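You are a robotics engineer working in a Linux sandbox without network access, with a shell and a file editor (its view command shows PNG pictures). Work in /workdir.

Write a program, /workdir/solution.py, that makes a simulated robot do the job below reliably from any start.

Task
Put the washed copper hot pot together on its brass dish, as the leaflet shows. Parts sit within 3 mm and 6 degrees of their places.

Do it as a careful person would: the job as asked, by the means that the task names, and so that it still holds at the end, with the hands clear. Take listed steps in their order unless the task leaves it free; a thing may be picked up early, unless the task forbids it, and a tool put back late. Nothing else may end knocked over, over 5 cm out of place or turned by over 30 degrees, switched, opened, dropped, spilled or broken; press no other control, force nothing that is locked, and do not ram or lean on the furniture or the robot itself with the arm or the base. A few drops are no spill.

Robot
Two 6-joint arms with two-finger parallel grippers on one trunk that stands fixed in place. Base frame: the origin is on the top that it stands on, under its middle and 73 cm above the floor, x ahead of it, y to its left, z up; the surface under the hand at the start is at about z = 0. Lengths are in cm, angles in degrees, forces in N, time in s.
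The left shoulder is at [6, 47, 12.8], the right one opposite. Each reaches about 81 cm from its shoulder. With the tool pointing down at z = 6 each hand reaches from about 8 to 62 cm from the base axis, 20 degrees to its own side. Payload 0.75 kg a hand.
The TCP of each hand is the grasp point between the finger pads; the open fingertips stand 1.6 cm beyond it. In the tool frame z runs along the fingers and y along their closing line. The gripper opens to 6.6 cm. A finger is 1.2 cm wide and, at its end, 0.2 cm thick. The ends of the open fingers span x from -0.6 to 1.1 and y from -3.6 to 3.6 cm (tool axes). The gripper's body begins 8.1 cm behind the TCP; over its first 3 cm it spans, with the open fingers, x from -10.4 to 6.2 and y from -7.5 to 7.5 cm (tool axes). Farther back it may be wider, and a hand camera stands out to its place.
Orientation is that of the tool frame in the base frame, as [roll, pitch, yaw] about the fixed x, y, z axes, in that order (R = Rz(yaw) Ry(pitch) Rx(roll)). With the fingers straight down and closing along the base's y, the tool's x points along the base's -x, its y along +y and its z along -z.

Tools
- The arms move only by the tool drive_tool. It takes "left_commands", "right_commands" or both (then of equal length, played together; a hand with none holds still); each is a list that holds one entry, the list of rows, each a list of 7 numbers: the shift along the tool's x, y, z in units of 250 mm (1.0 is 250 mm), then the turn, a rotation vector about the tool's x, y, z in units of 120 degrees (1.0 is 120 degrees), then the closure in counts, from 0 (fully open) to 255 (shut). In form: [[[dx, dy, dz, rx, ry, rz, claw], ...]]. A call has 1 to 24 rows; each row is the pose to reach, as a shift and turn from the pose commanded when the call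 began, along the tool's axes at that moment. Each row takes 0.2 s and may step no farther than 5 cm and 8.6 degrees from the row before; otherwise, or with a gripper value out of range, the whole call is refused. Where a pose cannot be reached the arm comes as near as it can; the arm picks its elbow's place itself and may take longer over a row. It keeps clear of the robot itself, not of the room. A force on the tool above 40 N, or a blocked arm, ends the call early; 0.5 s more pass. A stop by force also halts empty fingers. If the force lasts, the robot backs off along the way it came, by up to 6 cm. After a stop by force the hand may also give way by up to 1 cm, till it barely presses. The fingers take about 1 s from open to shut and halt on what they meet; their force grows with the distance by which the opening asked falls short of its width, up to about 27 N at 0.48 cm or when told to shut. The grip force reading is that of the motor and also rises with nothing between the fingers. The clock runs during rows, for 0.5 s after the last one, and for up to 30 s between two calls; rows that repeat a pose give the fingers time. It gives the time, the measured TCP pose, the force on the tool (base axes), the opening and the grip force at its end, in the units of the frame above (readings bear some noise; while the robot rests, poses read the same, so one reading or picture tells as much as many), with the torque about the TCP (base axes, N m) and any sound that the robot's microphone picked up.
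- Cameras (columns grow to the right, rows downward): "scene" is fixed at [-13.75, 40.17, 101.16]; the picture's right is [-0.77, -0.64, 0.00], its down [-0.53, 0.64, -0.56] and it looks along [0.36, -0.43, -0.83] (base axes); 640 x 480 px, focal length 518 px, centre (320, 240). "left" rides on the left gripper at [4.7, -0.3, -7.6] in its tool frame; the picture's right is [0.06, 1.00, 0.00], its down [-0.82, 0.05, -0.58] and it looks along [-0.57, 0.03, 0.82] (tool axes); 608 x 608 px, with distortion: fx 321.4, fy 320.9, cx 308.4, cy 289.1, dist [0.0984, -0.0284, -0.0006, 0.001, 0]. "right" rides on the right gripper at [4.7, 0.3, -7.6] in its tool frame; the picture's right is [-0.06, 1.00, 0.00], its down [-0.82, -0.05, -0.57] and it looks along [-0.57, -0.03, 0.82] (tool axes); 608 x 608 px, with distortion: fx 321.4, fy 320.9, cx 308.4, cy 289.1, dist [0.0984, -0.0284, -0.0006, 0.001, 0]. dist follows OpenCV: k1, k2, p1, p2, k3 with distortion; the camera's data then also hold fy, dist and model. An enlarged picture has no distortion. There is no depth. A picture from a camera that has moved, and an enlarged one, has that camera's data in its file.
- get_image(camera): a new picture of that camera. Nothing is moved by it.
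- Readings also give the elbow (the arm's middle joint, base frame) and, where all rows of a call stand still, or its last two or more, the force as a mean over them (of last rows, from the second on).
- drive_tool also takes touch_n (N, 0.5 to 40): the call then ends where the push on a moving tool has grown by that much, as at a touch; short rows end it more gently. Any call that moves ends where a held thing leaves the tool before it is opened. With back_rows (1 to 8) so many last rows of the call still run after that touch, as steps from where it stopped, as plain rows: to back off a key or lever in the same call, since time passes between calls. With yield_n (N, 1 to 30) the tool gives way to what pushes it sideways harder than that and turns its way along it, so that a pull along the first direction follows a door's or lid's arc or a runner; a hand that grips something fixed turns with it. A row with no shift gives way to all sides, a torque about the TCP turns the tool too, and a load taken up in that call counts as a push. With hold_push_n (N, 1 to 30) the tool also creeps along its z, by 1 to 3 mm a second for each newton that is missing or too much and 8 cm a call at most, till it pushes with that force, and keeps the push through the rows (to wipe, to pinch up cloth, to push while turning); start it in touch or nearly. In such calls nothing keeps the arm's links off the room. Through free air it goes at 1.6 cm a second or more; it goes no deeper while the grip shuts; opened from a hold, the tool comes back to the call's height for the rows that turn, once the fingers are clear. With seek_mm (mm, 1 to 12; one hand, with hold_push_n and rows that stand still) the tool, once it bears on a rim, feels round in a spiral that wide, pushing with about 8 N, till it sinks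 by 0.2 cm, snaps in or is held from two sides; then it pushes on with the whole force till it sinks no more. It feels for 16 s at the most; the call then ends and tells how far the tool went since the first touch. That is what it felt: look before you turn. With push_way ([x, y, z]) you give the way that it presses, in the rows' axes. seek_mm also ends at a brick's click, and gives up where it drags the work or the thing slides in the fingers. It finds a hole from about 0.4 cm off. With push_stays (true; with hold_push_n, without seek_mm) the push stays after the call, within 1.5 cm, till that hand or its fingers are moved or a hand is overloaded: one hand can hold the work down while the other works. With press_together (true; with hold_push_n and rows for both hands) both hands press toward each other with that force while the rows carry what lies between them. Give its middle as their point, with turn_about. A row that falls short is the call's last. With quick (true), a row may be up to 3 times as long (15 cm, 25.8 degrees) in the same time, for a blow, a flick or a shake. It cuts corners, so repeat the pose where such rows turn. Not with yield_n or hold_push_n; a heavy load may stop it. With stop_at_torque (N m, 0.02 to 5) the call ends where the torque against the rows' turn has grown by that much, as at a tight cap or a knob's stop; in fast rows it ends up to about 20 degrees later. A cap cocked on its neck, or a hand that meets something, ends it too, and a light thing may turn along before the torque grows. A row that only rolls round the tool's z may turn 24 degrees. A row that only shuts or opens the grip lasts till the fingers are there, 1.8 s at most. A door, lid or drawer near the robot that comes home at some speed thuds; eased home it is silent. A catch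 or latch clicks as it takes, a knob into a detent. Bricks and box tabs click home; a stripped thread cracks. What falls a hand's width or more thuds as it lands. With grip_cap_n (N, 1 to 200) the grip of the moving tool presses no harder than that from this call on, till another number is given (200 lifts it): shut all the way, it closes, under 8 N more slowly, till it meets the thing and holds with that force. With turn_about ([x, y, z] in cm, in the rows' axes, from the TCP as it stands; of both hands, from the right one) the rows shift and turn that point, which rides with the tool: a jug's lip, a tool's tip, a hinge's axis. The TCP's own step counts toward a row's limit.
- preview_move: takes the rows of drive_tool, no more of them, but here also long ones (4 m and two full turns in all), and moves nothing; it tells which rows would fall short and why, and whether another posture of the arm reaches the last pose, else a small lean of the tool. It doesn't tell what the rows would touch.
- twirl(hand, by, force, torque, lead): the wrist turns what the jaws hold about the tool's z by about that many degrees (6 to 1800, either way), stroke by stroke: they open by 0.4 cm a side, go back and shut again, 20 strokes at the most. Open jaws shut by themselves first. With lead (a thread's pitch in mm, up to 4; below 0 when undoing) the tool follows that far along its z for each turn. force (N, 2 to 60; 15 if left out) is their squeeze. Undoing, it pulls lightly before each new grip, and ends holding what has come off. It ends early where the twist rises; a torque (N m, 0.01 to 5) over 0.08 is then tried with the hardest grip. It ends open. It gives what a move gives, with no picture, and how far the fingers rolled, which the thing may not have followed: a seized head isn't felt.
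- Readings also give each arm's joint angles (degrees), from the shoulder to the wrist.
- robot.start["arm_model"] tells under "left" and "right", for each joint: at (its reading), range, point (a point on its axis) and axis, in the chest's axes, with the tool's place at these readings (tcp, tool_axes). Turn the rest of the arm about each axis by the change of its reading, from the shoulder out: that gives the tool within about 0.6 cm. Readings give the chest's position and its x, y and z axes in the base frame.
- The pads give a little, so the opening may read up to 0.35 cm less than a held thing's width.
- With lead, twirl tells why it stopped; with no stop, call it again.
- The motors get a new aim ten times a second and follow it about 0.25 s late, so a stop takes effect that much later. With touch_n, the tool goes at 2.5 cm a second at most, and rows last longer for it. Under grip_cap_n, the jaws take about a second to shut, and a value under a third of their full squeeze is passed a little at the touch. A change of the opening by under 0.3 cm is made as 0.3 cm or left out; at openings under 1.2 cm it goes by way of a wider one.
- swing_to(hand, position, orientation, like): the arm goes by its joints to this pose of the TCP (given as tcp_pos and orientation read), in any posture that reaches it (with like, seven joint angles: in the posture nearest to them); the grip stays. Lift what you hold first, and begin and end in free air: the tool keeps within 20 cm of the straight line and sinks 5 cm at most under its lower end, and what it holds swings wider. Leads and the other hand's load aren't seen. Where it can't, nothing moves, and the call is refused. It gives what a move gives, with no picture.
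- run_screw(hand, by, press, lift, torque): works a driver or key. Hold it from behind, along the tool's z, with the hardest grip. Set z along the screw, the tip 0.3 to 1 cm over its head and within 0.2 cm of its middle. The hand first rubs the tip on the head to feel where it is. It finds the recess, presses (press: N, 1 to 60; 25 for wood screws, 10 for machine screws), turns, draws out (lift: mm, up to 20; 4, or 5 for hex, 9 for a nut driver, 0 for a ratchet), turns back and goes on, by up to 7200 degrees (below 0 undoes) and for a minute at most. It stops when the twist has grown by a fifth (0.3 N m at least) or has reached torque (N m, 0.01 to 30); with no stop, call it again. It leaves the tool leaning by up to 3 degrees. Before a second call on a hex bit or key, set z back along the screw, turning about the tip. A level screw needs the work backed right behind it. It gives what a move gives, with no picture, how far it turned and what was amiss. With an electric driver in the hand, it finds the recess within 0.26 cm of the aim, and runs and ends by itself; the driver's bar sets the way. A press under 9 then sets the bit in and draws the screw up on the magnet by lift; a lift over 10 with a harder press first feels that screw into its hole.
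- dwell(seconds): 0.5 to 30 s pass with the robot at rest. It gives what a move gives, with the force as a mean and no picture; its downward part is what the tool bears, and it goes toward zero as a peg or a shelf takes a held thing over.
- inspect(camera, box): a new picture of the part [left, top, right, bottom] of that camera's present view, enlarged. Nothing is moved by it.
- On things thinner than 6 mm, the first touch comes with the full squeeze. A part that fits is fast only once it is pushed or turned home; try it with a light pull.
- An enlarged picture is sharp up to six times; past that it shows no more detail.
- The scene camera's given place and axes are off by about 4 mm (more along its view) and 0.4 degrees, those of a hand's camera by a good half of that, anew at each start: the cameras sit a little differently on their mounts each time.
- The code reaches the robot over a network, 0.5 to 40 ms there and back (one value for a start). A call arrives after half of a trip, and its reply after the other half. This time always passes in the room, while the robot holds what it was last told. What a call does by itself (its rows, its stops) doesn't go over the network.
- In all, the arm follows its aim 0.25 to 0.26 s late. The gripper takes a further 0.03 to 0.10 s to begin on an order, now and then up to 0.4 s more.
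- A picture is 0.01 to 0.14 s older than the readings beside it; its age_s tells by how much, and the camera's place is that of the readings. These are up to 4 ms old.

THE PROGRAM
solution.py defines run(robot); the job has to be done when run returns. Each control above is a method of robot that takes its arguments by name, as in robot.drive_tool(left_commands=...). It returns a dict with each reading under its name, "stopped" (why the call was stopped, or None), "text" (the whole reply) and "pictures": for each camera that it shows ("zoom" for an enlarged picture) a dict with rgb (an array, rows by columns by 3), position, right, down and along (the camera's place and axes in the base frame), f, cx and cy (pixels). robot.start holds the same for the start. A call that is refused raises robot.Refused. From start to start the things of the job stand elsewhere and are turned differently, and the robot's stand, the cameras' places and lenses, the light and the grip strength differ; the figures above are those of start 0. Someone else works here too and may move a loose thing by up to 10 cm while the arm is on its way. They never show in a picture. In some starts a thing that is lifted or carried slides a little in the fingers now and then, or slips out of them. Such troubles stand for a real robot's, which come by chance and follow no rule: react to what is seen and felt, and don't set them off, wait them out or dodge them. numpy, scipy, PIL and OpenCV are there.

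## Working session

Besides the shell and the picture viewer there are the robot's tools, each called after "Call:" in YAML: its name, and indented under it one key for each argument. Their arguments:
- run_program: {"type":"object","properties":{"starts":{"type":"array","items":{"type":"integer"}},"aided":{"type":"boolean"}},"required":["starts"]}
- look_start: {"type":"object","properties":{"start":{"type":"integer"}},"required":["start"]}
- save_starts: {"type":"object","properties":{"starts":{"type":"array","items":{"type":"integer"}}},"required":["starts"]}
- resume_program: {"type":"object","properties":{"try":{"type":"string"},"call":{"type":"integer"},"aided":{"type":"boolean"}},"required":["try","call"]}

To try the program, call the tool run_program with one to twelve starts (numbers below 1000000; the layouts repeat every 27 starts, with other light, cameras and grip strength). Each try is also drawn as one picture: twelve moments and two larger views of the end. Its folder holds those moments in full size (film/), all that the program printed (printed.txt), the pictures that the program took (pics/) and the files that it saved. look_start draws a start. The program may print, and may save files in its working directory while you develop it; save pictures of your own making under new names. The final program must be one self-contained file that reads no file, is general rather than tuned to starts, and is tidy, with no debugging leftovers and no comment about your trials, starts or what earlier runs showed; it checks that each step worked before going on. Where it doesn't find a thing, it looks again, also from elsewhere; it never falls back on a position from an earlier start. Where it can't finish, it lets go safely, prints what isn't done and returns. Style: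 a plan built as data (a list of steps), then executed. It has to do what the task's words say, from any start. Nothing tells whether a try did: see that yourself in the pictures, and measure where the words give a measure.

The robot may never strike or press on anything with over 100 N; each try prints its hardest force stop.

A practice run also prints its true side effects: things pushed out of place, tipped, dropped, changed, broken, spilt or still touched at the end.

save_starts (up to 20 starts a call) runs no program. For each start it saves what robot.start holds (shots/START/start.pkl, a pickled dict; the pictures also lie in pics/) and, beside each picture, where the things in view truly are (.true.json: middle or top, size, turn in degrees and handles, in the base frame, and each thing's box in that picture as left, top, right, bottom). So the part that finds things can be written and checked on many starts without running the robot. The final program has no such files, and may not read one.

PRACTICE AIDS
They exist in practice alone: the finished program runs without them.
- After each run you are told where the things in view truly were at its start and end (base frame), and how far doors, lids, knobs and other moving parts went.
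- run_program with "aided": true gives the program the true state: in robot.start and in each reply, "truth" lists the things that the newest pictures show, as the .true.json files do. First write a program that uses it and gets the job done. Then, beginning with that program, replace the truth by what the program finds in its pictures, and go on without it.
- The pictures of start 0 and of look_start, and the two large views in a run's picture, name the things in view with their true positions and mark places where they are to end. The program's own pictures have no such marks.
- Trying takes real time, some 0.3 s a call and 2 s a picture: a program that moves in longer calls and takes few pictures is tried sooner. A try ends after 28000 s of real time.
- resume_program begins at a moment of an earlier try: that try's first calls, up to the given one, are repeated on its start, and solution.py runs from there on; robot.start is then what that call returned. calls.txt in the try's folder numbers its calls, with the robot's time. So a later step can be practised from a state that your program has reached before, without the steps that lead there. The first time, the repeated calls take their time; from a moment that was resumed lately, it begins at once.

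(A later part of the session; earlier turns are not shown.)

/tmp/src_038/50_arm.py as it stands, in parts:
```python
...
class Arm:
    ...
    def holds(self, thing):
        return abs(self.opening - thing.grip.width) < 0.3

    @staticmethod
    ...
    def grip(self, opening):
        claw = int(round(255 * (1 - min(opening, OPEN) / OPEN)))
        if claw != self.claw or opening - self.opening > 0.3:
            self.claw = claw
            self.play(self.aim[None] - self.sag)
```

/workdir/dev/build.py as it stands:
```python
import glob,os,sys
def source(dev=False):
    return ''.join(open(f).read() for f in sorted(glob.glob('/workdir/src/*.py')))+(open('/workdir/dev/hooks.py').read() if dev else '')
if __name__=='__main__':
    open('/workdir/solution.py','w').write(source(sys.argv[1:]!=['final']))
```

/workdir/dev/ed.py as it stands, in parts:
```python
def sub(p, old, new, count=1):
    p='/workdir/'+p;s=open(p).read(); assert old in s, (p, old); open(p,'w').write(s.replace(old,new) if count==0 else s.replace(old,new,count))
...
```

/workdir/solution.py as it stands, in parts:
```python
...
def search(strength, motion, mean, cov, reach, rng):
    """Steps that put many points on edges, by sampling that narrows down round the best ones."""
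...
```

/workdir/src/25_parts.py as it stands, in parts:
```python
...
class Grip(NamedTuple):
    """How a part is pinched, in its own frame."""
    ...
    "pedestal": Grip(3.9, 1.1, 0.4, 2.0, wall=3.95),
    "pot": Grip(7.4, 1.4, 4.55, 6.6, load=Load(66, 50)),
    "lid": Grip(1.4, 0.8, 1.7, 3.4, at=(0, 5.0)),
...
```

```bash
cd /workdir; cp -r src /tmp/src_041; grep -n -B14 -A6 "TROUBLE" runs/041_start545/log.txt | cut -c1-210 | head -50; echo; grep -n -B16 -A4 "TROUBLE" runs/041_start549/log.txt | cut -c1-210; echo; grep -n -B14 -A3 "did not close" runs/041_start582/log.txt | cut -c1-210
```

```text
405-[158]    fit r pot OK  0.82/152/0.3 step [-0.02 -0.01 -0.03] [-0.  0. -0.] chi 0.2 sd 0.22 0.82 0.82
406-[158]    handle yaw None
407-[158]    fit r dish OK  0.49/303/0.3 step [-0.03 -0.02 -0.02] [ 0.2  0.2 -0.1] chi 0.7 sd 0.18
408-[158]    fit r pedestal OK  0.52/357/0.9 step [ 0.    0.07 -0.05] [-0.2 -0.  -0. ] chi 0.7 sd 0.13
409-[158]    fit r lid 2 OK  0.52/62/0.3 step [-0.06  0.   -0.07] [-0.1 -0.1  0.1] chi 0.5 sd 0.21
410-[158]    fit r lid 1 OK  0.34/162/0.9 step [ 0.08 -0.01 -0.11] [-0.  -0.  -0.1] chi 0.9 sd 0.19
411-[158]   grip 6.6 -> 6.59
412-[158]   settle 0 calls, off [ 0.09 -0.01 -0.13] 0.5 sag [ 0.07 -0.18 -0.02 -0.12 -0.23  0.1 ]
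413-[159]      drive right 19 open 6.59 grip 0.1 F [2.9, 1.0, -0.4] tcp [39.11, -16.51, 10.17] []
414-[159]   glide off [0.09 0.08 0.18] lag-sag [-0.02  0.1   0.15 -0.14  0.07 -0.03]
415-[159]   settle 0 calls, off [0.09 0.08 0.18] 0.3 sag [ 0.07 -0.18 -0.02 -0.12 -0.23  0.1 ]
416-[160]      drive right 1 open 4.35 grip 24.7 F [3.3, 1.6, 0.8] tcp [38.88, -16.39, 10.18] []
417-[160]   grip 0 -> 4.35
418-[161]      drive right 6 open 4.19 grip 26.0 F [1.3, 1.0, -12.6] tcp [38.56, -16.59, 11.7] []
419:[161] TROUBLE in pick the pot left the fingers
420-[161] RECOVER
421-[162]   grip 6.56 -> 6.56
422-[163]   grip 6.6 -> 6.56
423-[164]   grip 4.19 -> 4.19
424-[166]   grip 6.6 -> 6.59
425-[166] SURVEY

711-[338]   settle 0 calls, off [0.   0.08 0.03] 0.1 sag [ 0.12  0.18 -0.08 -0.32  0.43  0.3 ]
712-[339]   grip 0 -> 1.65
713-[341]   settle 1 calls, off [-0.12 -0.06 -0.07] 0.3 sag [-0.01  0.18 -0.29 -0.28  0.44  0.34]
714-[341] PLACE damper right
715-[341]   route right 81 to [35.55  6.27 26.49] zmax 29.9 q [61. 38. 43.  0. 60. -6.]
716-[345]   route left 24 to [34.65 15.39 29.14] zmax 29.1 q [-31.   3.  89. -45.  62.  70.]
717-[347]   grip 6.6 -> 6.58
718-[348]    fit l pipe OK  0.52/465/0.8 step [0.03 0.1  0.  ] [ 0.4 -0.   0. ] chi 0.8 sd 0.23
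719-[348]    fit l lid 1 OK  0.63/76/0.3 step [-0.02 -0.07  0.02] [-0.3  0.1 -0. ] chi 1.2 sd 0.10
720-[348]    fit l lid 2 OK  0.82/26/0.1 step [-0.01 -0.01  0.02] [-0.   0.1  0.1] chi 0.6 sd 0.07
721-[348]    fit l damper OK  0.46/275/0.8 step [ 0.26 -0.05 -0.42] [ 8.9 -4.3 -0. ] chi 3.5 sd 0.30 0.46 0.46
722-[349]    fit r pipe OK  0.65/204/0.4 step [ 0.01  0.07 -0.1 ] [ 0.3 -0.1 -0. ] chi 0.9 sd 0.17
723-[349]    fit r lid 1 BAD 0.79/16/0.1 step [-0.   -0.01 -0.  ] [-0.1  0.   0. ] chi 0.1 sd 0.08
724-[349]    fit r lid 2 OK  0.54/39/0.2 step [ 0.04  0.01 -0.02] [ 0.1  0.  -0.3] chi 0.9 sd 0.08
725-[349]    fit r damper OK  0.57/199/0.8 step [0.03 0.36 0.  ] [-0.7  0.2 -0. ] chi 2.6 sd 0.12
726-[349]   watch None rel [0.   0.54 1.43] tilt 8.0 yaw -164.9 sd [0.04 0.05 0.04] misfit [0.54 1.78] []
727:[349] TROUBLE in place the damper cannot be brought to its seat in this grip
728-[349] RECOVER
729-[350]   grip 6.58 -> 6.58
730-[351]   grip 6.6 -> 6.58
731-[352] SETDOWN [33.5 -8.   0.8]

232-[86]   grip 6.6 -> 6.59
233-[87]    fit r grate OK  0.60/170/1.0 step [ 0.03  0.05 -0.21] [ 0.6 -0.2  0. ] chi 0.8 sd 0.28 0.60 0.60
234-[87]    fit r dish OK  0.48/176/0.2 step [-0.02 -0.1   0.11] [ 0.2 -0.3  0.1] chi 0.9 sd 0.19
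235-[87]    fit r lid 1 OK  0.40/261/1.0 step [-0.15 -0.06 -0.  ] [0.1 0.2 0.1] chi 0.8 sd 0.21
236-[87]    fit r lid 2 OK  0.50/221/1.0 step [-0.06  0.03  0.06] [-0.6  0.3 -0.1] chi 1.5 sd 0.17
237-[87]    fit r pedestal OK  0.53/134/0.3 step [ 0.08  0.02 -0.11] [-0.   0.1 -0.1] chi 1.0 sd 0.16
238-[88]   settle 1 calls, off [-0.03 -0.1  -0.31] 0.6 sag [ 0.07 -0.54 -0.09  0.83 -0.13 -0.27]
239-[89]    fit r grate OK  0.61/172/1.0 step [ 0.    0.01 -0.09] [-0.5  0.   0. ] chi 0.4 sd 0.22 0.61 0.61
240-[89]    fit r dish OK  0.56/104/0.1 step [ 0.02 -0.    0.  ] [ 0.1 -0.2  0.1] chi 0.4 sd 0.15
241-[89]   grip 6.6 -> 6.59
242-[89]   settle 0 calls, off [-0.03 -0.12 -0.23] 0.2 sag [ 0.07 -0.54 -0.09  0.83 -0.13 -0.27]
243-[90]   glide off [0.07 0.16 0.52] lag-sag [-0.06  0.69  0.3   0.25 -0.44 -0.64]
244-[92]   settle 2 calls, off [0.07 0.16 0.53] 0.8 sag [-0.01  0.18  0.17  1.11 -0.49 -1.08]
245-[92]   grip 6.6 -> 6.59
246:[92] TROUBLE in pick the fingers did not close on the grate
247-[92] RECOVER
248-[93]   grip 6.56 -> 6.56
249-[94]   grip 6.6 -> 6.56
```

```bash
cd /workdir; for d in runs/041_*; do echo -n "$d: "; awk '/PICK pot/{p=1; printf "%s %s lean %s | ", $3,$4,$6} p&&/watch None/{match($0,/tilt [0-9.]+/); printf "%s; ", substr($0,RSTART,RLENGTH); p=0}' $d/log.txt; echo; done
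```

```text
runs/041_start360: pot right lean -50 | tilt 0.4; 
runs/041_start545: pot right lean -50 | pot right lean -50 | tilt 0.7; 
runs/041_start549: pot right lean -50 | tilt 0.2; 
runs/041_start571: pot right lean -50 | tilt 0.6; 
runs/041_start576: pot right lean -50 | tilt 0.2; 
runs/041_start577: pot right lean -50 | tilt 1.0; 
runs/041_start579: pot right lean 0 | pot left lean -40 | tilt 3.3; 
runs/041_start581: pot right lean -40 | tilt 1.2; 
runs/041_start582: pot right lean -10 | tilt 0.5; 
runs/041_start585: pot right lean -20 | tilt 0.8; 
runs/041_start586: pot right lean 0 | pot left lean -40 | tilt 2.1; 
runs/041_start588: pot right lean 0 | tilt 1.4; 
```

```bash
cd /workdir; python3 dev/potgrip.py | grep -v "^   "; echo; grep -h -B3 "left the fingers" runs/0[23][0-9]_*/log.txt runs/04*/log.txt | grep -v "fit\|route\|settle\|^--" | cut -c1-200 | tail -90
```

```text
lean 0 n 25 open [4.41 4.42 4.45 4.58 4.58] tilt [1.2 1.6 2.3 2.4] trouble 1
lean 10 n 15 open [4.4  4.4  4.43 4.57 4.58] tilt [1.4 1.7 1.9 2. ] trouble 0
lean 20 n 25 open [4.42 4.42 4.44 4.58 4.59] tilt [ 1.4  1.9  2.4 13.5] trouble 1
lean 30 n 17 open [4.4  4.4  4.42 4.56 4.58] tilt [2.  2.8 7.2 8.6] trouble 1
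lean 40 n 32 open [4.41 4.42 4.44 4.56 4.58] tilt [ 2.7  3.2 11.7 16.3] trouble 2
lean 50 n 56 open [4.24 4.42 4.45 4.56 4.61] tilt [ 5.4  9.3 13.8 17.4] trouble 18

[365] TROUBLE in place the damper left the fingers
[160] PLACE pot right
[161] TEXT stopped in row 8 (right hand): the held thing left the tool; the commanded pose is now the []
[161] TROUBLE in place the pot left the fingers
[180] PLACE pot right
[182] TEXT stopped in row 4 (right hand): the held thing left the tool; the commanded pose is now the []
[182] TROUBLE in place the pot left the fingers
[174] PLACE pot right
[175] TEXT stopped in row 8 (right hand): the held thing left the tool; the commanded pose is now the []
[175] TROUBLE in place the pot left the fingers
[213] PLACE lid 1 left
[214] TEXT stopped in row 14 (left hand): the held thing left the tool; the commanded pose is now the []
[214] TROUBLE in place the lid 1 left the fingers
[298] PLACE pipe right
[299] TEXT stopped in row 5 (right hand): the held thing left the tool; the commanded pose is now the []
[299] TROUBLE in place the pipe left the fingers
[323] PLACE pipe right
[324] TEXT stopped in row 4 (right hand): the held thing left the tool; the commanded pose is now the []
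[324] TROUBLE in place the pipe left the fingers
[152]   grip 0 -> 4.43
[154] TEXT stopped in row 1 (right hand): the held thing left the tool; the commanded pose is now the []
[154] TROUBLE in glide the pot left the fingers
[63]   grip 0 -> 5.5
[65] TEXT stopped in row 6 (left hand): the held thing left the tool; the commanded pose is now the  []
[65] TROUBLE in glide the grate left the fingers
[134] PLACE pedestal right
[135] TEXT stopped in row 7 (right hand): the held thing left the tool; the commanded pose is now the []
[135] TROUBLE in place the pedestal left the fingers
[237]   grip 0 -> 1.69
[238] TEXT stopped in row 5 (left hand): the held thing left the tool; the commanded pose is now the  []
[238] TROUBLE in pick the lid 1 left the fingers
[160] PLACE pot right
[161] TEXT stopped in row 5 (right hand): the held thing left the tool; the commanded pose is now the []
[161] TROUBLE in place the pot left the fingers
[292]   grip 0 -> 1.68
[293] TEXT stopped in row 6 (left hand): the held thing left the tool; the commanded pose is now the  []
[293] TROUBLE in pick the lid 2 left the fingers
[30] PLACE pan right
[31] TEXT stopped in row 9 (right hand): the held thing left the tool; the commanded pose is now the []
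[31] TROUBLE in place the pan left the fingers
[47] PLACE pan left
[48] TEXT stopped in row 6 (left hand): the held thing left the tool; the commanded pose is now the  []
[48] TROUBLE in place the pan left the fingers
[26] PLACE pan right
[27] TEXT stopped in row 7 (right hand): the held thing left the tool; the commanded pose is now the []
[27] TROUBLE in place the pan left the fingers
[220] PLACE pot right
[221] TEXT stopped in row 5 (right hand): the held thing left the tool; the commanded pose is now the []
[221] TROUBLE in place the pot left the fingers
[298] PLACE lid 1 left
[299] TEXT stopped in row 9 (left hand): the held thing left the tool; the commanded pose is now the  []
[299] TROUBLE in place the lid 1 left the fingers
[144] PLACE pot right
[145] TEXT stopped in row 6 (right hand): the held thing left the tool; the commanded pose is now the []
[145] TROUBLE in place the pot left the fingers
[27]   grip 0 -> 5.1
[29] TEXT stopped in row 1 (right hand): the held thing left the tool; the commanded pose is now the []
[29] TROUBLE in glide the pan left the fingers
[230] PLACE lid 1 left
[231] TEXT stopped in row 11 (left hand): the held thing left the tool; the commanded pose is now the []
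[231] TROUBLE in place the lid 1 left the fingers
[173]      drive right 1 open 4.35 grip 21.7 F [0.3, 0.4, 0.7] tcp [38.88, -16.38, 10.03] [([38.9, -16.9, 5.8], 0)]
[173]   grip 0 -> 4.35
[174]      drive right 6 open 4.19 grip 23.8 F [1.5, 1.3, -13.6] tcp [38.54, -16.57, 11.32] [([38.6, -17.5, 6.7], 2)]
[174] TROUBLE in pick the pot left the fingers
[163] GO
[164]      drive right 13 open 4.21 grip 27.7 F [-9.7, -10.2, -5.5] tcp [38.34, -2.86, 15.7] [([38.2, -4.3, 11.9], 3)]
[164] FAILED the pot left the fingers
[176] GO
[177]      drive right 13 open 4.22 grip 20.8 F [-9.7, -10.0, -6.5] tcp [38.61, -3.31, 14.93] [([38.5, -4.4, 11.9], 2)]
[177] FAILED the pot left the fingers
[52]      drive right 1 open 4.43 grip 26.1 F [0.7, -0.5, -0.3] tcp [38.95, -16.46, 10.22] [([38.9, -16.7, 5.8], 0)]
[52]   grip 0 -> 4.43
[53]      drive right 6 open 4.16 grip 25.0 F [3.0, 2.8, -12.5] tcp [38.71, -16.65, 11.69] [([38.7, -17.6, 6.9], 2)]
[53] TROUBLE in pick the pot left the fingers
[53] FAILED the pot left the fingers
[72]      drive right 3 open 4.32 grip 23.2 F [1.9, 2.2, -10.8] tcp [38.32, -17.32, 10.31] [([38.3, -17.8, 5.9], 2)]
[73] SPY 3 sup 0.79 lean 47.6 side 1.5 top [-0.2   0.02 -0.82] readtilt 1.3 true [2] open 4.32 q [  23.   27.   97.   58.   62. -114.] lag [-0.1 -1.3 -0.6 -0.1  0.3  0.6]
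[74]      drive right 3 open 4.21 grip 25.8 F [1.6, 1.7, -14.0] tcp [38.22, -17.39, 11.55] [([38.2, -18.3, 6.9], 2)]
[74] TROUBLE in pick the pot left the fingers
[74] FAILED the pot left the fingers
[168]      drive right 1 open 4.31 grip 28.7 F [0.8, 1.1, 0.4] tcp [40.2, -14.19, 8.92] [([40.6, -15.0, 5.8], 0)]
[168]   grip 0 -> 4.31
[169]      drive right 6 open 4.22 grip 25.6 F [3.2, 1.6, -13.2] tcp [40.07, -14.33, 10.29] [([40.4, -15.3, 7.1], 3)]
[169] TROUBLE in pick the pot left the fingers
[169] FAILED the pot left the fingers
[160]      drive right 1 open 4.35 grip 24.7 F [3.3, 1.6, 0.8] tcp [38.88, -16.39, 10.18] []
[160]   grip 0 -> 4.35
[161]      drive right 6 open 4.19 grip 26.0 F [1.3, 1.0, -12.6] tcp [38.56, -16.59, 11.7] []
[161] TROUBLE in pick the pot left the fingers
```

```bash
cd /workdir; export OMP_NUM_THREADS=1
python3 - <<'E'
import sys; sys.path.insert(0,'dev')
from ed import sub
sub('src/50_arm.py',"""        return abs(self.opening - thing.grip.width) < 0.3
""","""        \"\"\"Whether the opening fits the thing. The pads give more once they bear it.\"\"\"
        return abs(self.opening - thing.grip.width) < max(0.3, 0.12 * thing.grip.width * (thing is self.held))
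""")
sub('src/25_parts.py','Grip(7.4, 1.4, 4.55, 6.6','Grip(7.4, 1.4, 4.48, 6.6')
E
grep -n "grip.width" src/*.py
python3 - <<'E'
import glob,re,collections,numpy as np
d=collections.defaultdict(list)
for f in glob.glob('/workdir/runs/0[34]*_*/log.txt'):
    cur=None
    for l in open(f):
        m=re.search(r'PICK (\w+)',l)
        if m: cur=m[1]
        if 'grip 0 ->' in l and cur: d[cur].append(float(l.split()[-1]))
for k,v in d.items(): print(k,len(v),np.percentile(v,[0,2,10,50,90,98,100]).round(2))
E
python3 dev/build.py; grep -c "" solution.py
```

```text
src/50_arm.py:153:        return abs(self.opening - thing.grip.width) < max(0.3, 0.12 * thing.grip.width * (thing is self.held))
pot 149 [4.24 4.35 4.41 4.44 4.57 4.58 4.61]
pan 96 [4.94 4.95 4.97 5.08 5.12 5.12 5.13]
grate 93 [5.4  5.41 5.43 5.46 5.5  5.51 5.52]
pedestal 92 [0.26 0.28 0.3  0.4  0.44 0.47 0.5 ]
lid 202 [1.65 1.66 1.67 1.68 1.7  1.71 1.71]
pipe 92 [4.27 4.27 4.28 4.35 4.41 4.42 4.43]
damper 92 [1.62 1.62 1.63 1.65 1.67 1.67 1.68]
1899
```

```bash
cd /workdir; grep -h -A6 "held thing left" runs/0[2-4]*_*/log.txt | grep "drive\|grip " | cut -c1-120 | head -50
```

```text
[477]   grip 6.58 -> 6.58
[478]   grip 6.6 -> 6.58
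[479]   grip 2 -> 1.99
[481]   grip 6.6 -> 6.55
[548]   grip 2 -> 1.99
[550]   grip 6.6 -> 6.6
[551]   grip 6.58 -> 6.58
[552]   grip 6.6 -> 6.58
[226]   grip 2 -> 1.99
[228]   grip 6.6 -> 6.6
[228]   grip 6.6 -> 6.6
[228]   grip 6.6 -> 6.6
[107]   grip 2 -> 2.01
[109]   grip 6.6 -> 6.6
[109]   grip 6.6 -> 6.6
[109]   grip 6.6 -> 6.6
[137]   grip 2 -> 2.01
[139]   grip 6.6 -> 6.6
[139]   grip 6.6 -> 6.6
[139]   grip 6.6 -> 6.6
[215]   grip 2 -> 2.0
[217]   grip 6.6 -> 6.57
[217]   grip 6.6 -> 6.6
[217]   grip 6.6 -> 6.6
[77]   grip 6.6 -> 6.6
[77]   grip 6.6 -> 6.6
[78]   grip 2 -> 2.0
[80]   grip 6.6 -> 6.6
[25]   grip 2 -> 2.0
[27]   grip 6.6 -> 6.6
[27]   grip 6.6 -> 6.6
[27]   grip 6.6 -> 6.6
[47]   grip 2 -> 2.0
[49]   grip 6.6 -> 6.6
[49]   grip 6.6 -> 6.6
[49]   grip 6.6 -> 6.6
[192]   grip 6.6 -> 6.6
[192]   grip 6.6 -> 6.6
[193]   grip 2 -> 2.0
[195]   grip 6.6 -> 6.6
[255]   grip 2 -> 2.0
[257]   grip 6.6 -> 6.6
[257]   grip 6.6 -> 6.6
[257]   grip 6.6 -> 6.6
[360]   grip 6.6 -> 6.6
[360]   grip 6.6 -> 6.6
[361]   grip 2 -> 2.0
[363]   grip 6.6 -> 6.6
[366]   grip 2 -> 1.99
[368]   grip 6.6 -> 6.58
```

```bash
cd /workdir; python3 - <<'E'
import glob,re,collections
out=collections.defaultdict(list)
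for f in sorted(glob.glob('/workdir/runs/0[2-4]*_*/log.txt')):
    L=open(f).read().split('\n')
    for i,l in enumerate(L):
        if 'held thing left' in l:
            side='left' if 'left hand' in l else 'right'
            t=next((x for x in L[i:i+4] if 'TROUBLE' in x),'?')
            g=[float(re.search(r'grip (\S+) ->',x)[1]) for x in L[i:i+9] if re.search(r'grip (\S+) ->',x)]
            out[re.sub(r'.*TROUBLE in \w+ ','',t)].append(min(g) if g else None)
for k,v in out.items(): print(k,v)
E
```

```text
the lid 1 left the fingers [2.0, 2.0, 2.0, 2.0, 2.0, 2.0, 2.0, 2.0]
the lid 2 left the fingers [2.0, 2.0]
the pedestal left the fingers [2.0, 2.0, 2.0]
the grate left the fingers [2.0, 2.0]
the pan left the fingers [2.0, 2.0, 2.0, 2.0, 2.0, 2.0]
the pot left the fingers [2.0, 2.0, 2.0, 2.0, 2.0, 2.0, 2.0, 2.0]
the pipe left the fingers [2.0, 2.0, 2.0]
the damper left the fingers [2.0]
```

```bash
cd /workdir; python3 dev/build.py final; awk 'length>132' solution.py | wc -l; grep -n "DEV HOOKS\|EXPERIMENT\|pickle\|open(" solution.py; python3 -c "import ast;ast.parse(open('solution.py').read())"; cp solution.py /tmp/final_042.py; rm -rf /tmp/src_042; cp -r src /tmp/src_042; wc solution.py
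```

```text
0
 1791 10779 89565 solution.py
```

Call:
run_program:
  starts: [599,600,601,602,603,604,605,606,607,608,609,610]

```text
start 599: the program ran to its end; ended at 775 s after 405 calls; force stops 0; side effects: none; picture: runs/042_start599/film.png
truly, at the start (base frame, cm): brass dish middle [35.5, 9.1, 1.7], turned -118.0 degrees; ash pan middle [11.6, 13.6, 1.3], turned -5.0 degrees; charcoal grate middle [15.0, -29.9, 1.2], turned 85.0 degrees; copper pedestal middle [29.8, 28.7, 3.8], turned 11.0 degrees; copper pot middle [38.9, -16.8, 5.8], turned -90.0 degrees; half lid middle [47.9, 46.9, 2.3], turned 174.0 degrees; half lid middle [23.1, 50.9, 2.3], turned 79.0 degrees; chimney pipe middle [24.5, -29.3, 4.1], turned -179.0 degrees; damper middle [20.2, -13.6, 2.4], turned -92.0 degrees; white prep board middle [34.5, 8.8, 0.4], turned -90.0 degrees; hot pot leaflet middle [65.0, 8.5, 13.3], turned -88.0 degrees
truly, at the end (base frame, cm): brass dish middle [35.5, 9.0, 1.7], turned -118.0 degrees; copper pedestal middle [35.6, 9.0, 4.4], turned 13.0 degrees; copper pot middle [35.6, 9.0, 11.6], turned -137.0 degrees; half lid middle [38.5, 5.7, 13.3], turned -137.0 degrees; half lid middle [32.5, 12.2, 13.3], turned 43.0 degrees; chimney pipe middle [35.4, 9.0, 17.7], turned -76.0 degrees; damper middle [35.5, 8.9, 21.8], turned -65.0 degrees
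Setback: the lid 2 left the fingers.
The hot pot stands assembled on its dish.

start 600: the program ran to its end; ended at 754 s after 384 calls; force stops 0; side effects: none; picture: runs/042_start600/film.png
truly, at the start (base frame, cm): brass dish middle [31.7, -21.5, 1.7], turned 123.0 degrees; ash pan middle [17.3, 1.1, 1.9], turned -170.0 degrees; charcoal grate middle [10.5, -21.5, 0.8], turned 126.0 degrees; copper pedestal middle [36.2, -1.0, 3.8], turned 96.0 degrees; copper pot middle [40.0, -46.5, 5.8], turned -90.0 degrees; half lid middle [49.0, 18.1, 2.3], turned -93.0 degrees; half lid middle [23.4, 17.0, 2.3], turned -171.0 degrees; chimney pipe middle [21.4, -48.0, 4.1], turned -90.0 degrees; damper middle [16.8, -59.8, 2.1], turned 40.0 degrees; white prep board middle [35.5, -21.0, 0.4], turned -90.0 degrees; hot pot leaflet middle [67.3, -21.6, 13.3], turned -90.0 degrees
truly, at the end (base frame, cm): brass dish middle [31.7, -21.5, 1.7], turned 123.0 degrees; ash pan middle [31.8, -21.4, 2.7], turned -136.0 degrees; copper pedestal middle [31.8, -21.4, 4.4], turned 68.0 degrees; copper pot middle [31.7, -21.4, 11.6], turned -61.0 degrees; half lid middle [35.6, -19.3, 13.3], turned -61.0 degrees; half lid middle [27.9, -23.6, 13.3], turned 119.0 degrees; chimney pipe middle [31.8, -21.4, 17.7], turned -46.0 degrees; damper middle [31.8, -21.5, 21.8], turned -71.0 degrees; white prep board middle [35.5, -21.0, 0.4], turned -90.0 degrees
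The hot pot stands assembled on its dish.

start 601: the program ran to its end; ended at 935 s after 461 calls; force stops 0; side effects: none; picture: runs/042_start601/film.png
truly, at the start (base frame, cm): brass dish middle [41.6, 8.0, 1.7], turned 13.0 degrees; ash pan middle [16.6, 8.3, 1.8], turned 17.0 degrees; charcoal grate middle [18.1, -28.3, 1.6], turned 97.0 degrees; copper pedestal middle [46.7, 25.0, 3.8], turned -49.0 degrees; copper pot middle [42.9, -18.4, 5.8], turned 79.0 degrees; half lid middle [47.2, 44.6, 2.3], turned -30.0 degrees; half lid middle [17.1, 26.0, 2.2], turned -40.0 degrees; chimney pipe middle [12.9, -5.3, 3.3], turned -70.0 degrees; damper middle [6.0, -13.8, 1.6], turned 47.0 degrees; white prep board middle [35.5, 9.0, 0.4], turned -90.0 degrees; hot pot leaflet middle [66.1, 6.2, 13.3], turned -91.0 degrees
truly, at the end (base frame, cm): brass dish middle [41.6, 8.0, 1.7], turned 13.0 degrees; copper pedestal middle [41.7, 7.9, 4.4], turned -79.0 degrees; copper pot middle [41.7, 7.8, 11.6], turned -152.0 degrees; half lid middle [43.7, 3.9, 13.3], turned -152.0 degrees; half lid middle [39.6, 11.8, 13.3], turned 28.0 degrees; chimney pipe middle [41.5, 7.9, 17.7], turned -27.0 degrees; damper middle [41.5, 7.9, 21.8], turned 121.0 degrees
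The hot pot stands assembled on its dish.

start 602: the program ran to its end; ended at 833 s after 433 calls; force stops 0; side effects: none; picture: runs/042_start602/film.png
truly, at the start (base frame, cm): brass dish middle [37.6, -19.4, 1.7], turned 176.0 degrees; ash pan middle [13.7, 11.0, 1.8], turned 2.0 degrees; charcoal grate middle [18.6, -24.2, 1.6], turned -84.0 degrees; copper pedestal middle [30.8, -1.3, 3.8], turned -34.0 degrees; copper pot middle [39.4, -42.4, 5.8], turned -88.0 degrees; half lid middle [42.0, 23.1, 2.3], turned -62.0 degrees; half lid middle [20.4, 25.5, 2.3], turned -127.0 degrees; chimney pipe middle [20.0, -37.2, 4.1], turned -36.0 degrees; damper middle [20.2, -55.0, 2.4], turned -87.0 degrees; white prep board middle [33.8, -17.2, 0.4], turned -88.0 degrees
truly, at the end (base frame, cm): brass dish middle [37.6, -19.4, 1.7], turned 176.0 degrees; ash pan middle [37.6, -19.4, 2.7], turned -48.0 degrees; charcoal grate middle [37.6, -19.5, 4.1], turned -103.0 degrees; copper pedestal middle [37.7, -19.3, 4.4], turned -53.0 degrees; copper pot middle [37.6, -19.2, 11.6], turned -6.0 degrees; half lid middle [38.0, -14.9, 13.3], turned -6.0 degrees; half lid middle [37.2, -23.7, 13.3], turned 174.0 degrees; chimney pipe middle [37.6, -19.3, 17.7], turned -24.0 degrees; damper middle [37.6, -19.4, 21.8], turned -152.0 degrees; white prep board middle [33.8, -17.2, 0.4], turned -88.0 degrees
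Setback: the pot does not sit right.
The hot pot stands assembled on its dish.

start 603: the program ran to its end; ended at 719 s after 355 calls; force stops 0; side effects: none; picture: runs/042_start603/film.png
truly, at the start (base frame, cm): brass dish middle [35.6, 6.6, 1.7], turned 98.0 degrees; ash pan middle [17.5, -0.3, 1.9], turned 166.0 degrees; charcoal grate middle [17.4, 13.5, 1.3], turned 173.0 degrees; copper pedestal middle [43.6, 24.5, 3.8], turned 25.0 degrees; copper pot middle [40.5, -15.1, 5.8], turned -90.0 degrees; half lid middle [43.3, 46.4, 2.3], turned -179.0 degrees; half lid middle [24.8, 38.4, 2.3], turned -68.0 degrees; chimney pipe middle [26.5, -11.1, 4.1], turned 30.0 degrees; damper middle [20.4, -36.4, 2.2], turned -48.0 degrees; white prep board middle [36.0, 10.4, 0.4], turned -90.0 degrees; hot pot leaflet middle [67.3, 7.1, 13.3], turned -89.0 degrees
truly, at the end (base frame, cm): brass dish middle [35.6, 6.6, 1.7], turned 98.0 degrees; copper pedestal middle [35.7, 6.7, 4.4], turned 10.0 degrees; copper pot middle [35.7, 6.7, 11.6], turned -150.0 degrees; half lid middle [37.8, 2.8, 13.3], turned -151.0 degrees; half lid middle [33.5, 10.4, 13.3], turned 30.0 degrees; chimney pipe middle [35.6, 6.7, 17.7], turned 14.0 degrees; damper middle [35.6, 6.7, 21.8], turned 115.0 degrees
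The hot pot stands assembled on its dish.

start 604: the program ran to its end; ended at 824 s after 408 calls; force stops 0; side effects: none; picture: runs/042_start604/film.png
truly, at the start (base frame, cm): brass dish middle [34.6, 7.8, 1.7], turned 76.0 degrees; ash pan middle [21.9, 24.8, 2.1], turned -124.0 degrees; charcoal grate middle [19.8, -6.9, 1.6], turned 173.0 degrees; copper pedestal middle [46.6, 29.1, 3.8], turned -14.0 degrees; copper pot middle [39.3, -28.5, 5.8], turned 66.0 degrees; half lid middle [35.1, 50.4, 2.3], turned 24.0 degrees; half lid middle [23.8, 36.5, 2.3], turned -4.0 degrees; chimney pipe middle [12.8, -26.4, 3.7], turned -42.0 degrees; damper middle [17.4, -37.9, 2.1], turned -63.0 degrees; white prep board middle [33.4, 9.1, 0.4], turned -91.0 degrees; hot pot leaflet middle [64.2, 2.4, 13.3], turned -93.0 degrees
truly, at the end (base frame, cm): brass dish middle [34.6, 7.8, 1.7], turned 76.0 degrees; copper pedestal middle [34.6, 7.8, 4.4], turned -51.0 degrees; copper pot middle [34.6, 7.8, 11.6], turned 39.0 degrees; half lid middle [37.4, 4.3, 13.3], turned -141.0 degrees; half lid middle [31.9, 11.1, 13.3], turned 39.0 degrees; chimney pipe middle [34.5, 7.7, 17.7], turned -155.0 degrees; damper middle [34.5, 7.6, 21.8], turned 139.0 degrees
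Setback: the grate is not where it was.
Setback: the lid 1 left the fingers.
The hot pot stands assembled on its dish.

start 605: the program ran to its end; ended at 767 s after 376 calls; force stops 0; side effects: none; picture: runs/042_start605/film.png
truly, at the start (base frame, cm): brass dish middle [29.2, 3.4, 1.7], turned -38.0 degrees; ash pan middle [20.2, 25.7, 2.1], turned 111.0 degrees; charcoal grate middle [25.5, -12.8, 1.6], turned -89.0 degrees; copper pedestal middle [38.1, 25.4, 3.8], turned 127.0 degrees; copper pot middle [42.8, -25.0, 5.8], turned 76.0 degrees; half lid middle [48.0, 37.5, 2.3], turned -177.0 degrees; half lid middle [22.6, 41.4, 2.3], turned 27.0 degrees; chimney pipe middle [15.2, -16.3, 3.7], turned -153.0 degrees; damper middle [26.3, -36.0, 2.4], turned -89.0 degrees; white prep board middle [35.0, 6.4, 0.4], turned -89.0 degrees; hot pot leaflet middle [66.3, 8.1, 13.3], turned -92.0 degrees
truly, at the end (base frame, cm): brass dish middle [29.2, 3.4, 1.7], turned -38.0 degrees; ash pan middle [29.3, 3.4, 2.7], turned 112.0 degrees; copper pedestal middle [29.2, 3.5, 4.4], turned 96.0 degrees; copper pot middle [29.2, 3.4, 11.6], turned 25.0 degrees; half lid middle [31.2, -0.6, 13.3], turned -154.0 degrees; half lid middle [27.4, 7.5, 13.3], turned 25.0 degrees; chimney pipe middle [29.3, 3.4, 17.7], turned 96.0 degrees; damper middle [29.2, 3.4, 21.8], turned 58.0 degrees
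The hot pot stands assembled on its dish.

start 606: the program ran to its end; ended at 939 s after 454 calls; force stops 0; side effects: none; picture: runs/042_start606/film.png
truly, at the start (base frame, cm): brass dish middle [40.3, 9.9, 1.7], turned 156.0 degrees; ash pan middle [21.3, 16.0, 2.1], turned -153.0 degrees; charcoal grate middle [22.5, -31.9, 1.6], turned -44.0 degrees; copper pedestal middle [39.2, 27.2, 3.8], turned 1.0 degrees; copper pot middle [38.9, -28.3, 5.8], turned -90.0 degrees; half lid middle [42.1, 47.8, 2.3], turned -49.0 degrees; half lid middle [14.6, 30.5, 2.0], turned 95.0 degrees; chimney pipe middle [19.9, -18.3, 4.1], turned 88.0 degrees; damper middle [16.5, -9.7, 2.1], turned -114.0 degrees; white prep board middle [35.0, 6.7, 0.4], turned -89.0 degrees; hot pot leaflet middle [65.8, 3.9, 13.3], turned -91.0 degrees
truly, at the end (base frame, cm): brass dish middle [40.3, 9.9, 1.7], turned 156.0 degrees; ash pan middle [40.2, 9.9, 2.7], turned -135.0 degrees; copper pedestal middle [40.2, 9.9, 4.4], turned -21.0 degrees; copper pot middle [40.3, 9.9, 11.6], turned -92.0 degrees; half lid middle [35.9, 9.9, 13.3], turned 89.0 degrees; half lid middle [44.7, 9.7, 13.3], turned -92.0 degrees; chimney pipe middle [40.1, 9.9, 17.7], turned 120.0 degrees; damper middle [40.1, 9.9, 21.8], turned -60.0 degrees
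Setback: the grate is not where it was.
The hot pot stands assembled on its dish.

start 607: the program ran to its end; ended at 1031 s after 502 calls; force stops 0; side effects: none; picture: runs/042_start607/film.png
truly, at the start (base frame, cm): brass dish middle [35.4, -7.7, 1.7], turned -144.0 degrees; ash pan middle [19.0, 13.0, 2.1], turned -5.0 degrees; charcoal grate middle [15.2, 2.4, 0.8], turned 82.0 degrees; copper pedestal middle [36.4, 12.2, 3.8], turned 32.0 degrees; copper pot middle [42.7, -33.1, 5.8], turned 178.0 degrees; half lid middle [51.0, 31.7, 2.3], turned -125.0 degrees; half lid middle [18.4, 32.9, 2.3], turned 47.0 degrees; chimney pipe middle [16.3, -35.3, 3.9], turned -111.0 degrees; damper middle [25.2, -33.4, 2.4], turned -16.0 degrees; white prep board middle [35.3, -4.4, 0.4], turned -91.0 degrees; hot pot leaflet middle [65.9, -0.6, 13.3], turned -90.0 degrees
truly, at the end (base frame, cm): brass dish middle [35.4, -7.7, 1.7], turned -144.0 degrees; ash pan middle [35.4, -7.8, 2.7], turned 100.0 degrees; copper pedestal middle [35.5, -7.6, 4.4], turned 82.0 degrees; copper pot middle [35.6, -7.6, 11.6], turned -134.0 degrees; half lid middle [32.4, -4.6, 13.3], turned 45.0 degrees; half lid middle [38.7, -10.8, 13.3], turned -135.0 degrees; chimney pipe middle [35.6, -7.6, 17.7], turned 24.0 degrees; damper middle [35.5, -7.6, 21.8], turned -90.0 degrees
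Setback: the lid 1 left the fingers.
Setback: the lid 1 left the fingers.
The hot pot stands assembled on its dish.

start 608: the program ran to its end; ended at 705 s after 356 calls; force stops 0; side effects: none; picture: runs/042_start608/film.png
truly, at the start (base frame, cm): brass dish middle [44.6, -3.3, 1.7], turned 170.0 degrees; ash pan middle [25.5, -1.7, 2.1], turned 64.0 degrees; charcoal grate middle [28.2, -21.3, 1.6], turned -157.0 degrees; copper pedestal middle [47.3, 18.7, 3.8], turned 176.0 degrees; copper pot middle [41.7, -37.9, 5.8], turned 174.0 degrees; half lid middle [44.5, 36.8, 2.3], turned 50.0 degrees; half lid middle [23.8, 35.4, 2.3], turned -81.0 degrees; chimney pipe middle [18.8, -31.3, 4.1], turned 123.0 degrees; damper middle [16.8, -15.9, 2.1], turned -127.0 degrees; white prep board middle [35.5, -1.0, 0.4], turned -90.0 degrees; hot pot leaflet middle [66.9, -0.8, 13.3], turned -91.0 degrees
truly, at the end (base frame, cm): brass dish middle [44.6, -3.3, 1.7], turned 170.0 degrees; copper pedestal middle [44.6, -3.3, 4.4], turned -171.0 degrees; copper pot middle [44.6, -3.3, 11.6], turned 138.0 degrees; half lid middle [41.7, -6.7, 13.3], turned 139.0 degrees; half lid middle [47.5, 0.0, 13.3], turned -41.0 degrees; chimney pipe middle [44.6, -3.2, 17.7], turned 21.0 degrees; damper middle [44.6, -3.2, 21.8], turned 98.0 degrees
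The hot pot stands assembled on its dish.

start 609: the program ran to its end; ended at 804 s after 388 calls; force stops 0; side effects: none; picture: runs/042_start609/film.png
truly, at the start (base frame, cm): brass dish middle [31.1, -8.9, 1.7], turned 10.0 degrees; ash pan middle [26.4, 10.9, 2.1], turned 137.0 degrees; charcoal grate middle [13.5, -14.6, 0.8], turned 41.0 degrees; copper pedestal middle [43.4, 8.5, 3.8], turned 115.0 degrees; copper pot middle [37.2, -48.6, 5.8], turned 91.0 degrees; half lid middle [38.5, 32.4, 2.3], turned 88.0 degrees; half lid middle [18.3, 27.0, 2.3], turned -32.0 degrees; chimney pipe middle [24.1, -50.2, 4.1], turned -76.0 degrees; damper middle [15.3, -36.1, 2.1], turned 123.0 degrees; white prep board middle [34.2, -10.3, 0.4], turned -90.0 degrees
truly, at the end (base frame, cm): brass dish middle [31.1, -9.0, 1.7], turned 10.0 degrees; ash pan middle [31.1, -8.9, 2.7], turned 67.0 degrees; charcoal grate middle [31.2, -8.9, 4.1], turned 33.0 degrees; copper pedestal middle [31.1, -9.0, 4.4], turned 62.0 degrees; copper pot middle [31.0, -9.0, 11.6], turned 113.0 degrees; half lid middle [35.0, -7.3, 13.3], turned -67.0 degrees; half lid middle [27.0, -10.8, 13.3], turned 113.0 degrees; chimney pipe middle [31.1, -8.9, 17.7], turned -8.0 degrees; damper middle [31.1, -8.9, 21.8], turned -64.0 degrees
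The hot pot stands assembled on its dish.

start 610: the program ran to its end; ended at 822 s after 416 calls; force stops 0; side effects: none; picture: runs/042_start610/film.png
truly, at the start (base frame, cm): brass dish middle [39.6, -11.0, 1.7], turned -38.0 degrees; ash pan middle [20.7, 10.9, 2.1], turned 87.0 degrees; charcoal grate middle [22.9, -16.6, 1.6], turned 136.0 degrees; copper pedestal middle [30.3, 8.4, 3.8], turned 90.0 degrees; copper pot middle [41.0, -35.6, 5.8], turned -90.0 degrees; half lid middle [48.7, 22.0, 2.3], turned 145.0 degrees; half lid middle [24.6, 32.1, 2.3], turned -144.0 degrees; chimney pipe middle [27.5, -36.5, 4.1], turned -36.0 degrees; damper middle [23.4, -49.9, 2.4], turned 85.0 degrees; white prep board middle [36.3, -10.1, 0.4], turned -90.0 degrees
truly, at the end (base frame, cm): brass dish middle [39.7, -11.0, 1.7], turned -38.0 degrees; ash pan middle [39.7, -10.9, 2.7], turned 89.0 degrees; copper pedestal middle [39.8, -10.9, 4.4], turned 97.0 degrees; copper pot middle [39.7, -11.0, 11.6], turned -147.0 degrees; half lid middle [37.2, -7.3, 13.3], turned 33.0 degrees; half lid middle [42.1, -14.7, 13.3], turned -147.0 degrees; chimney pipe middle [39.8, -11.0, 17.7], turned -19.0 degrees; damper middle [39.7, -11.0, 21.8], turned -97.0 degrees
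The hot pot stands assembled on its dish.
```

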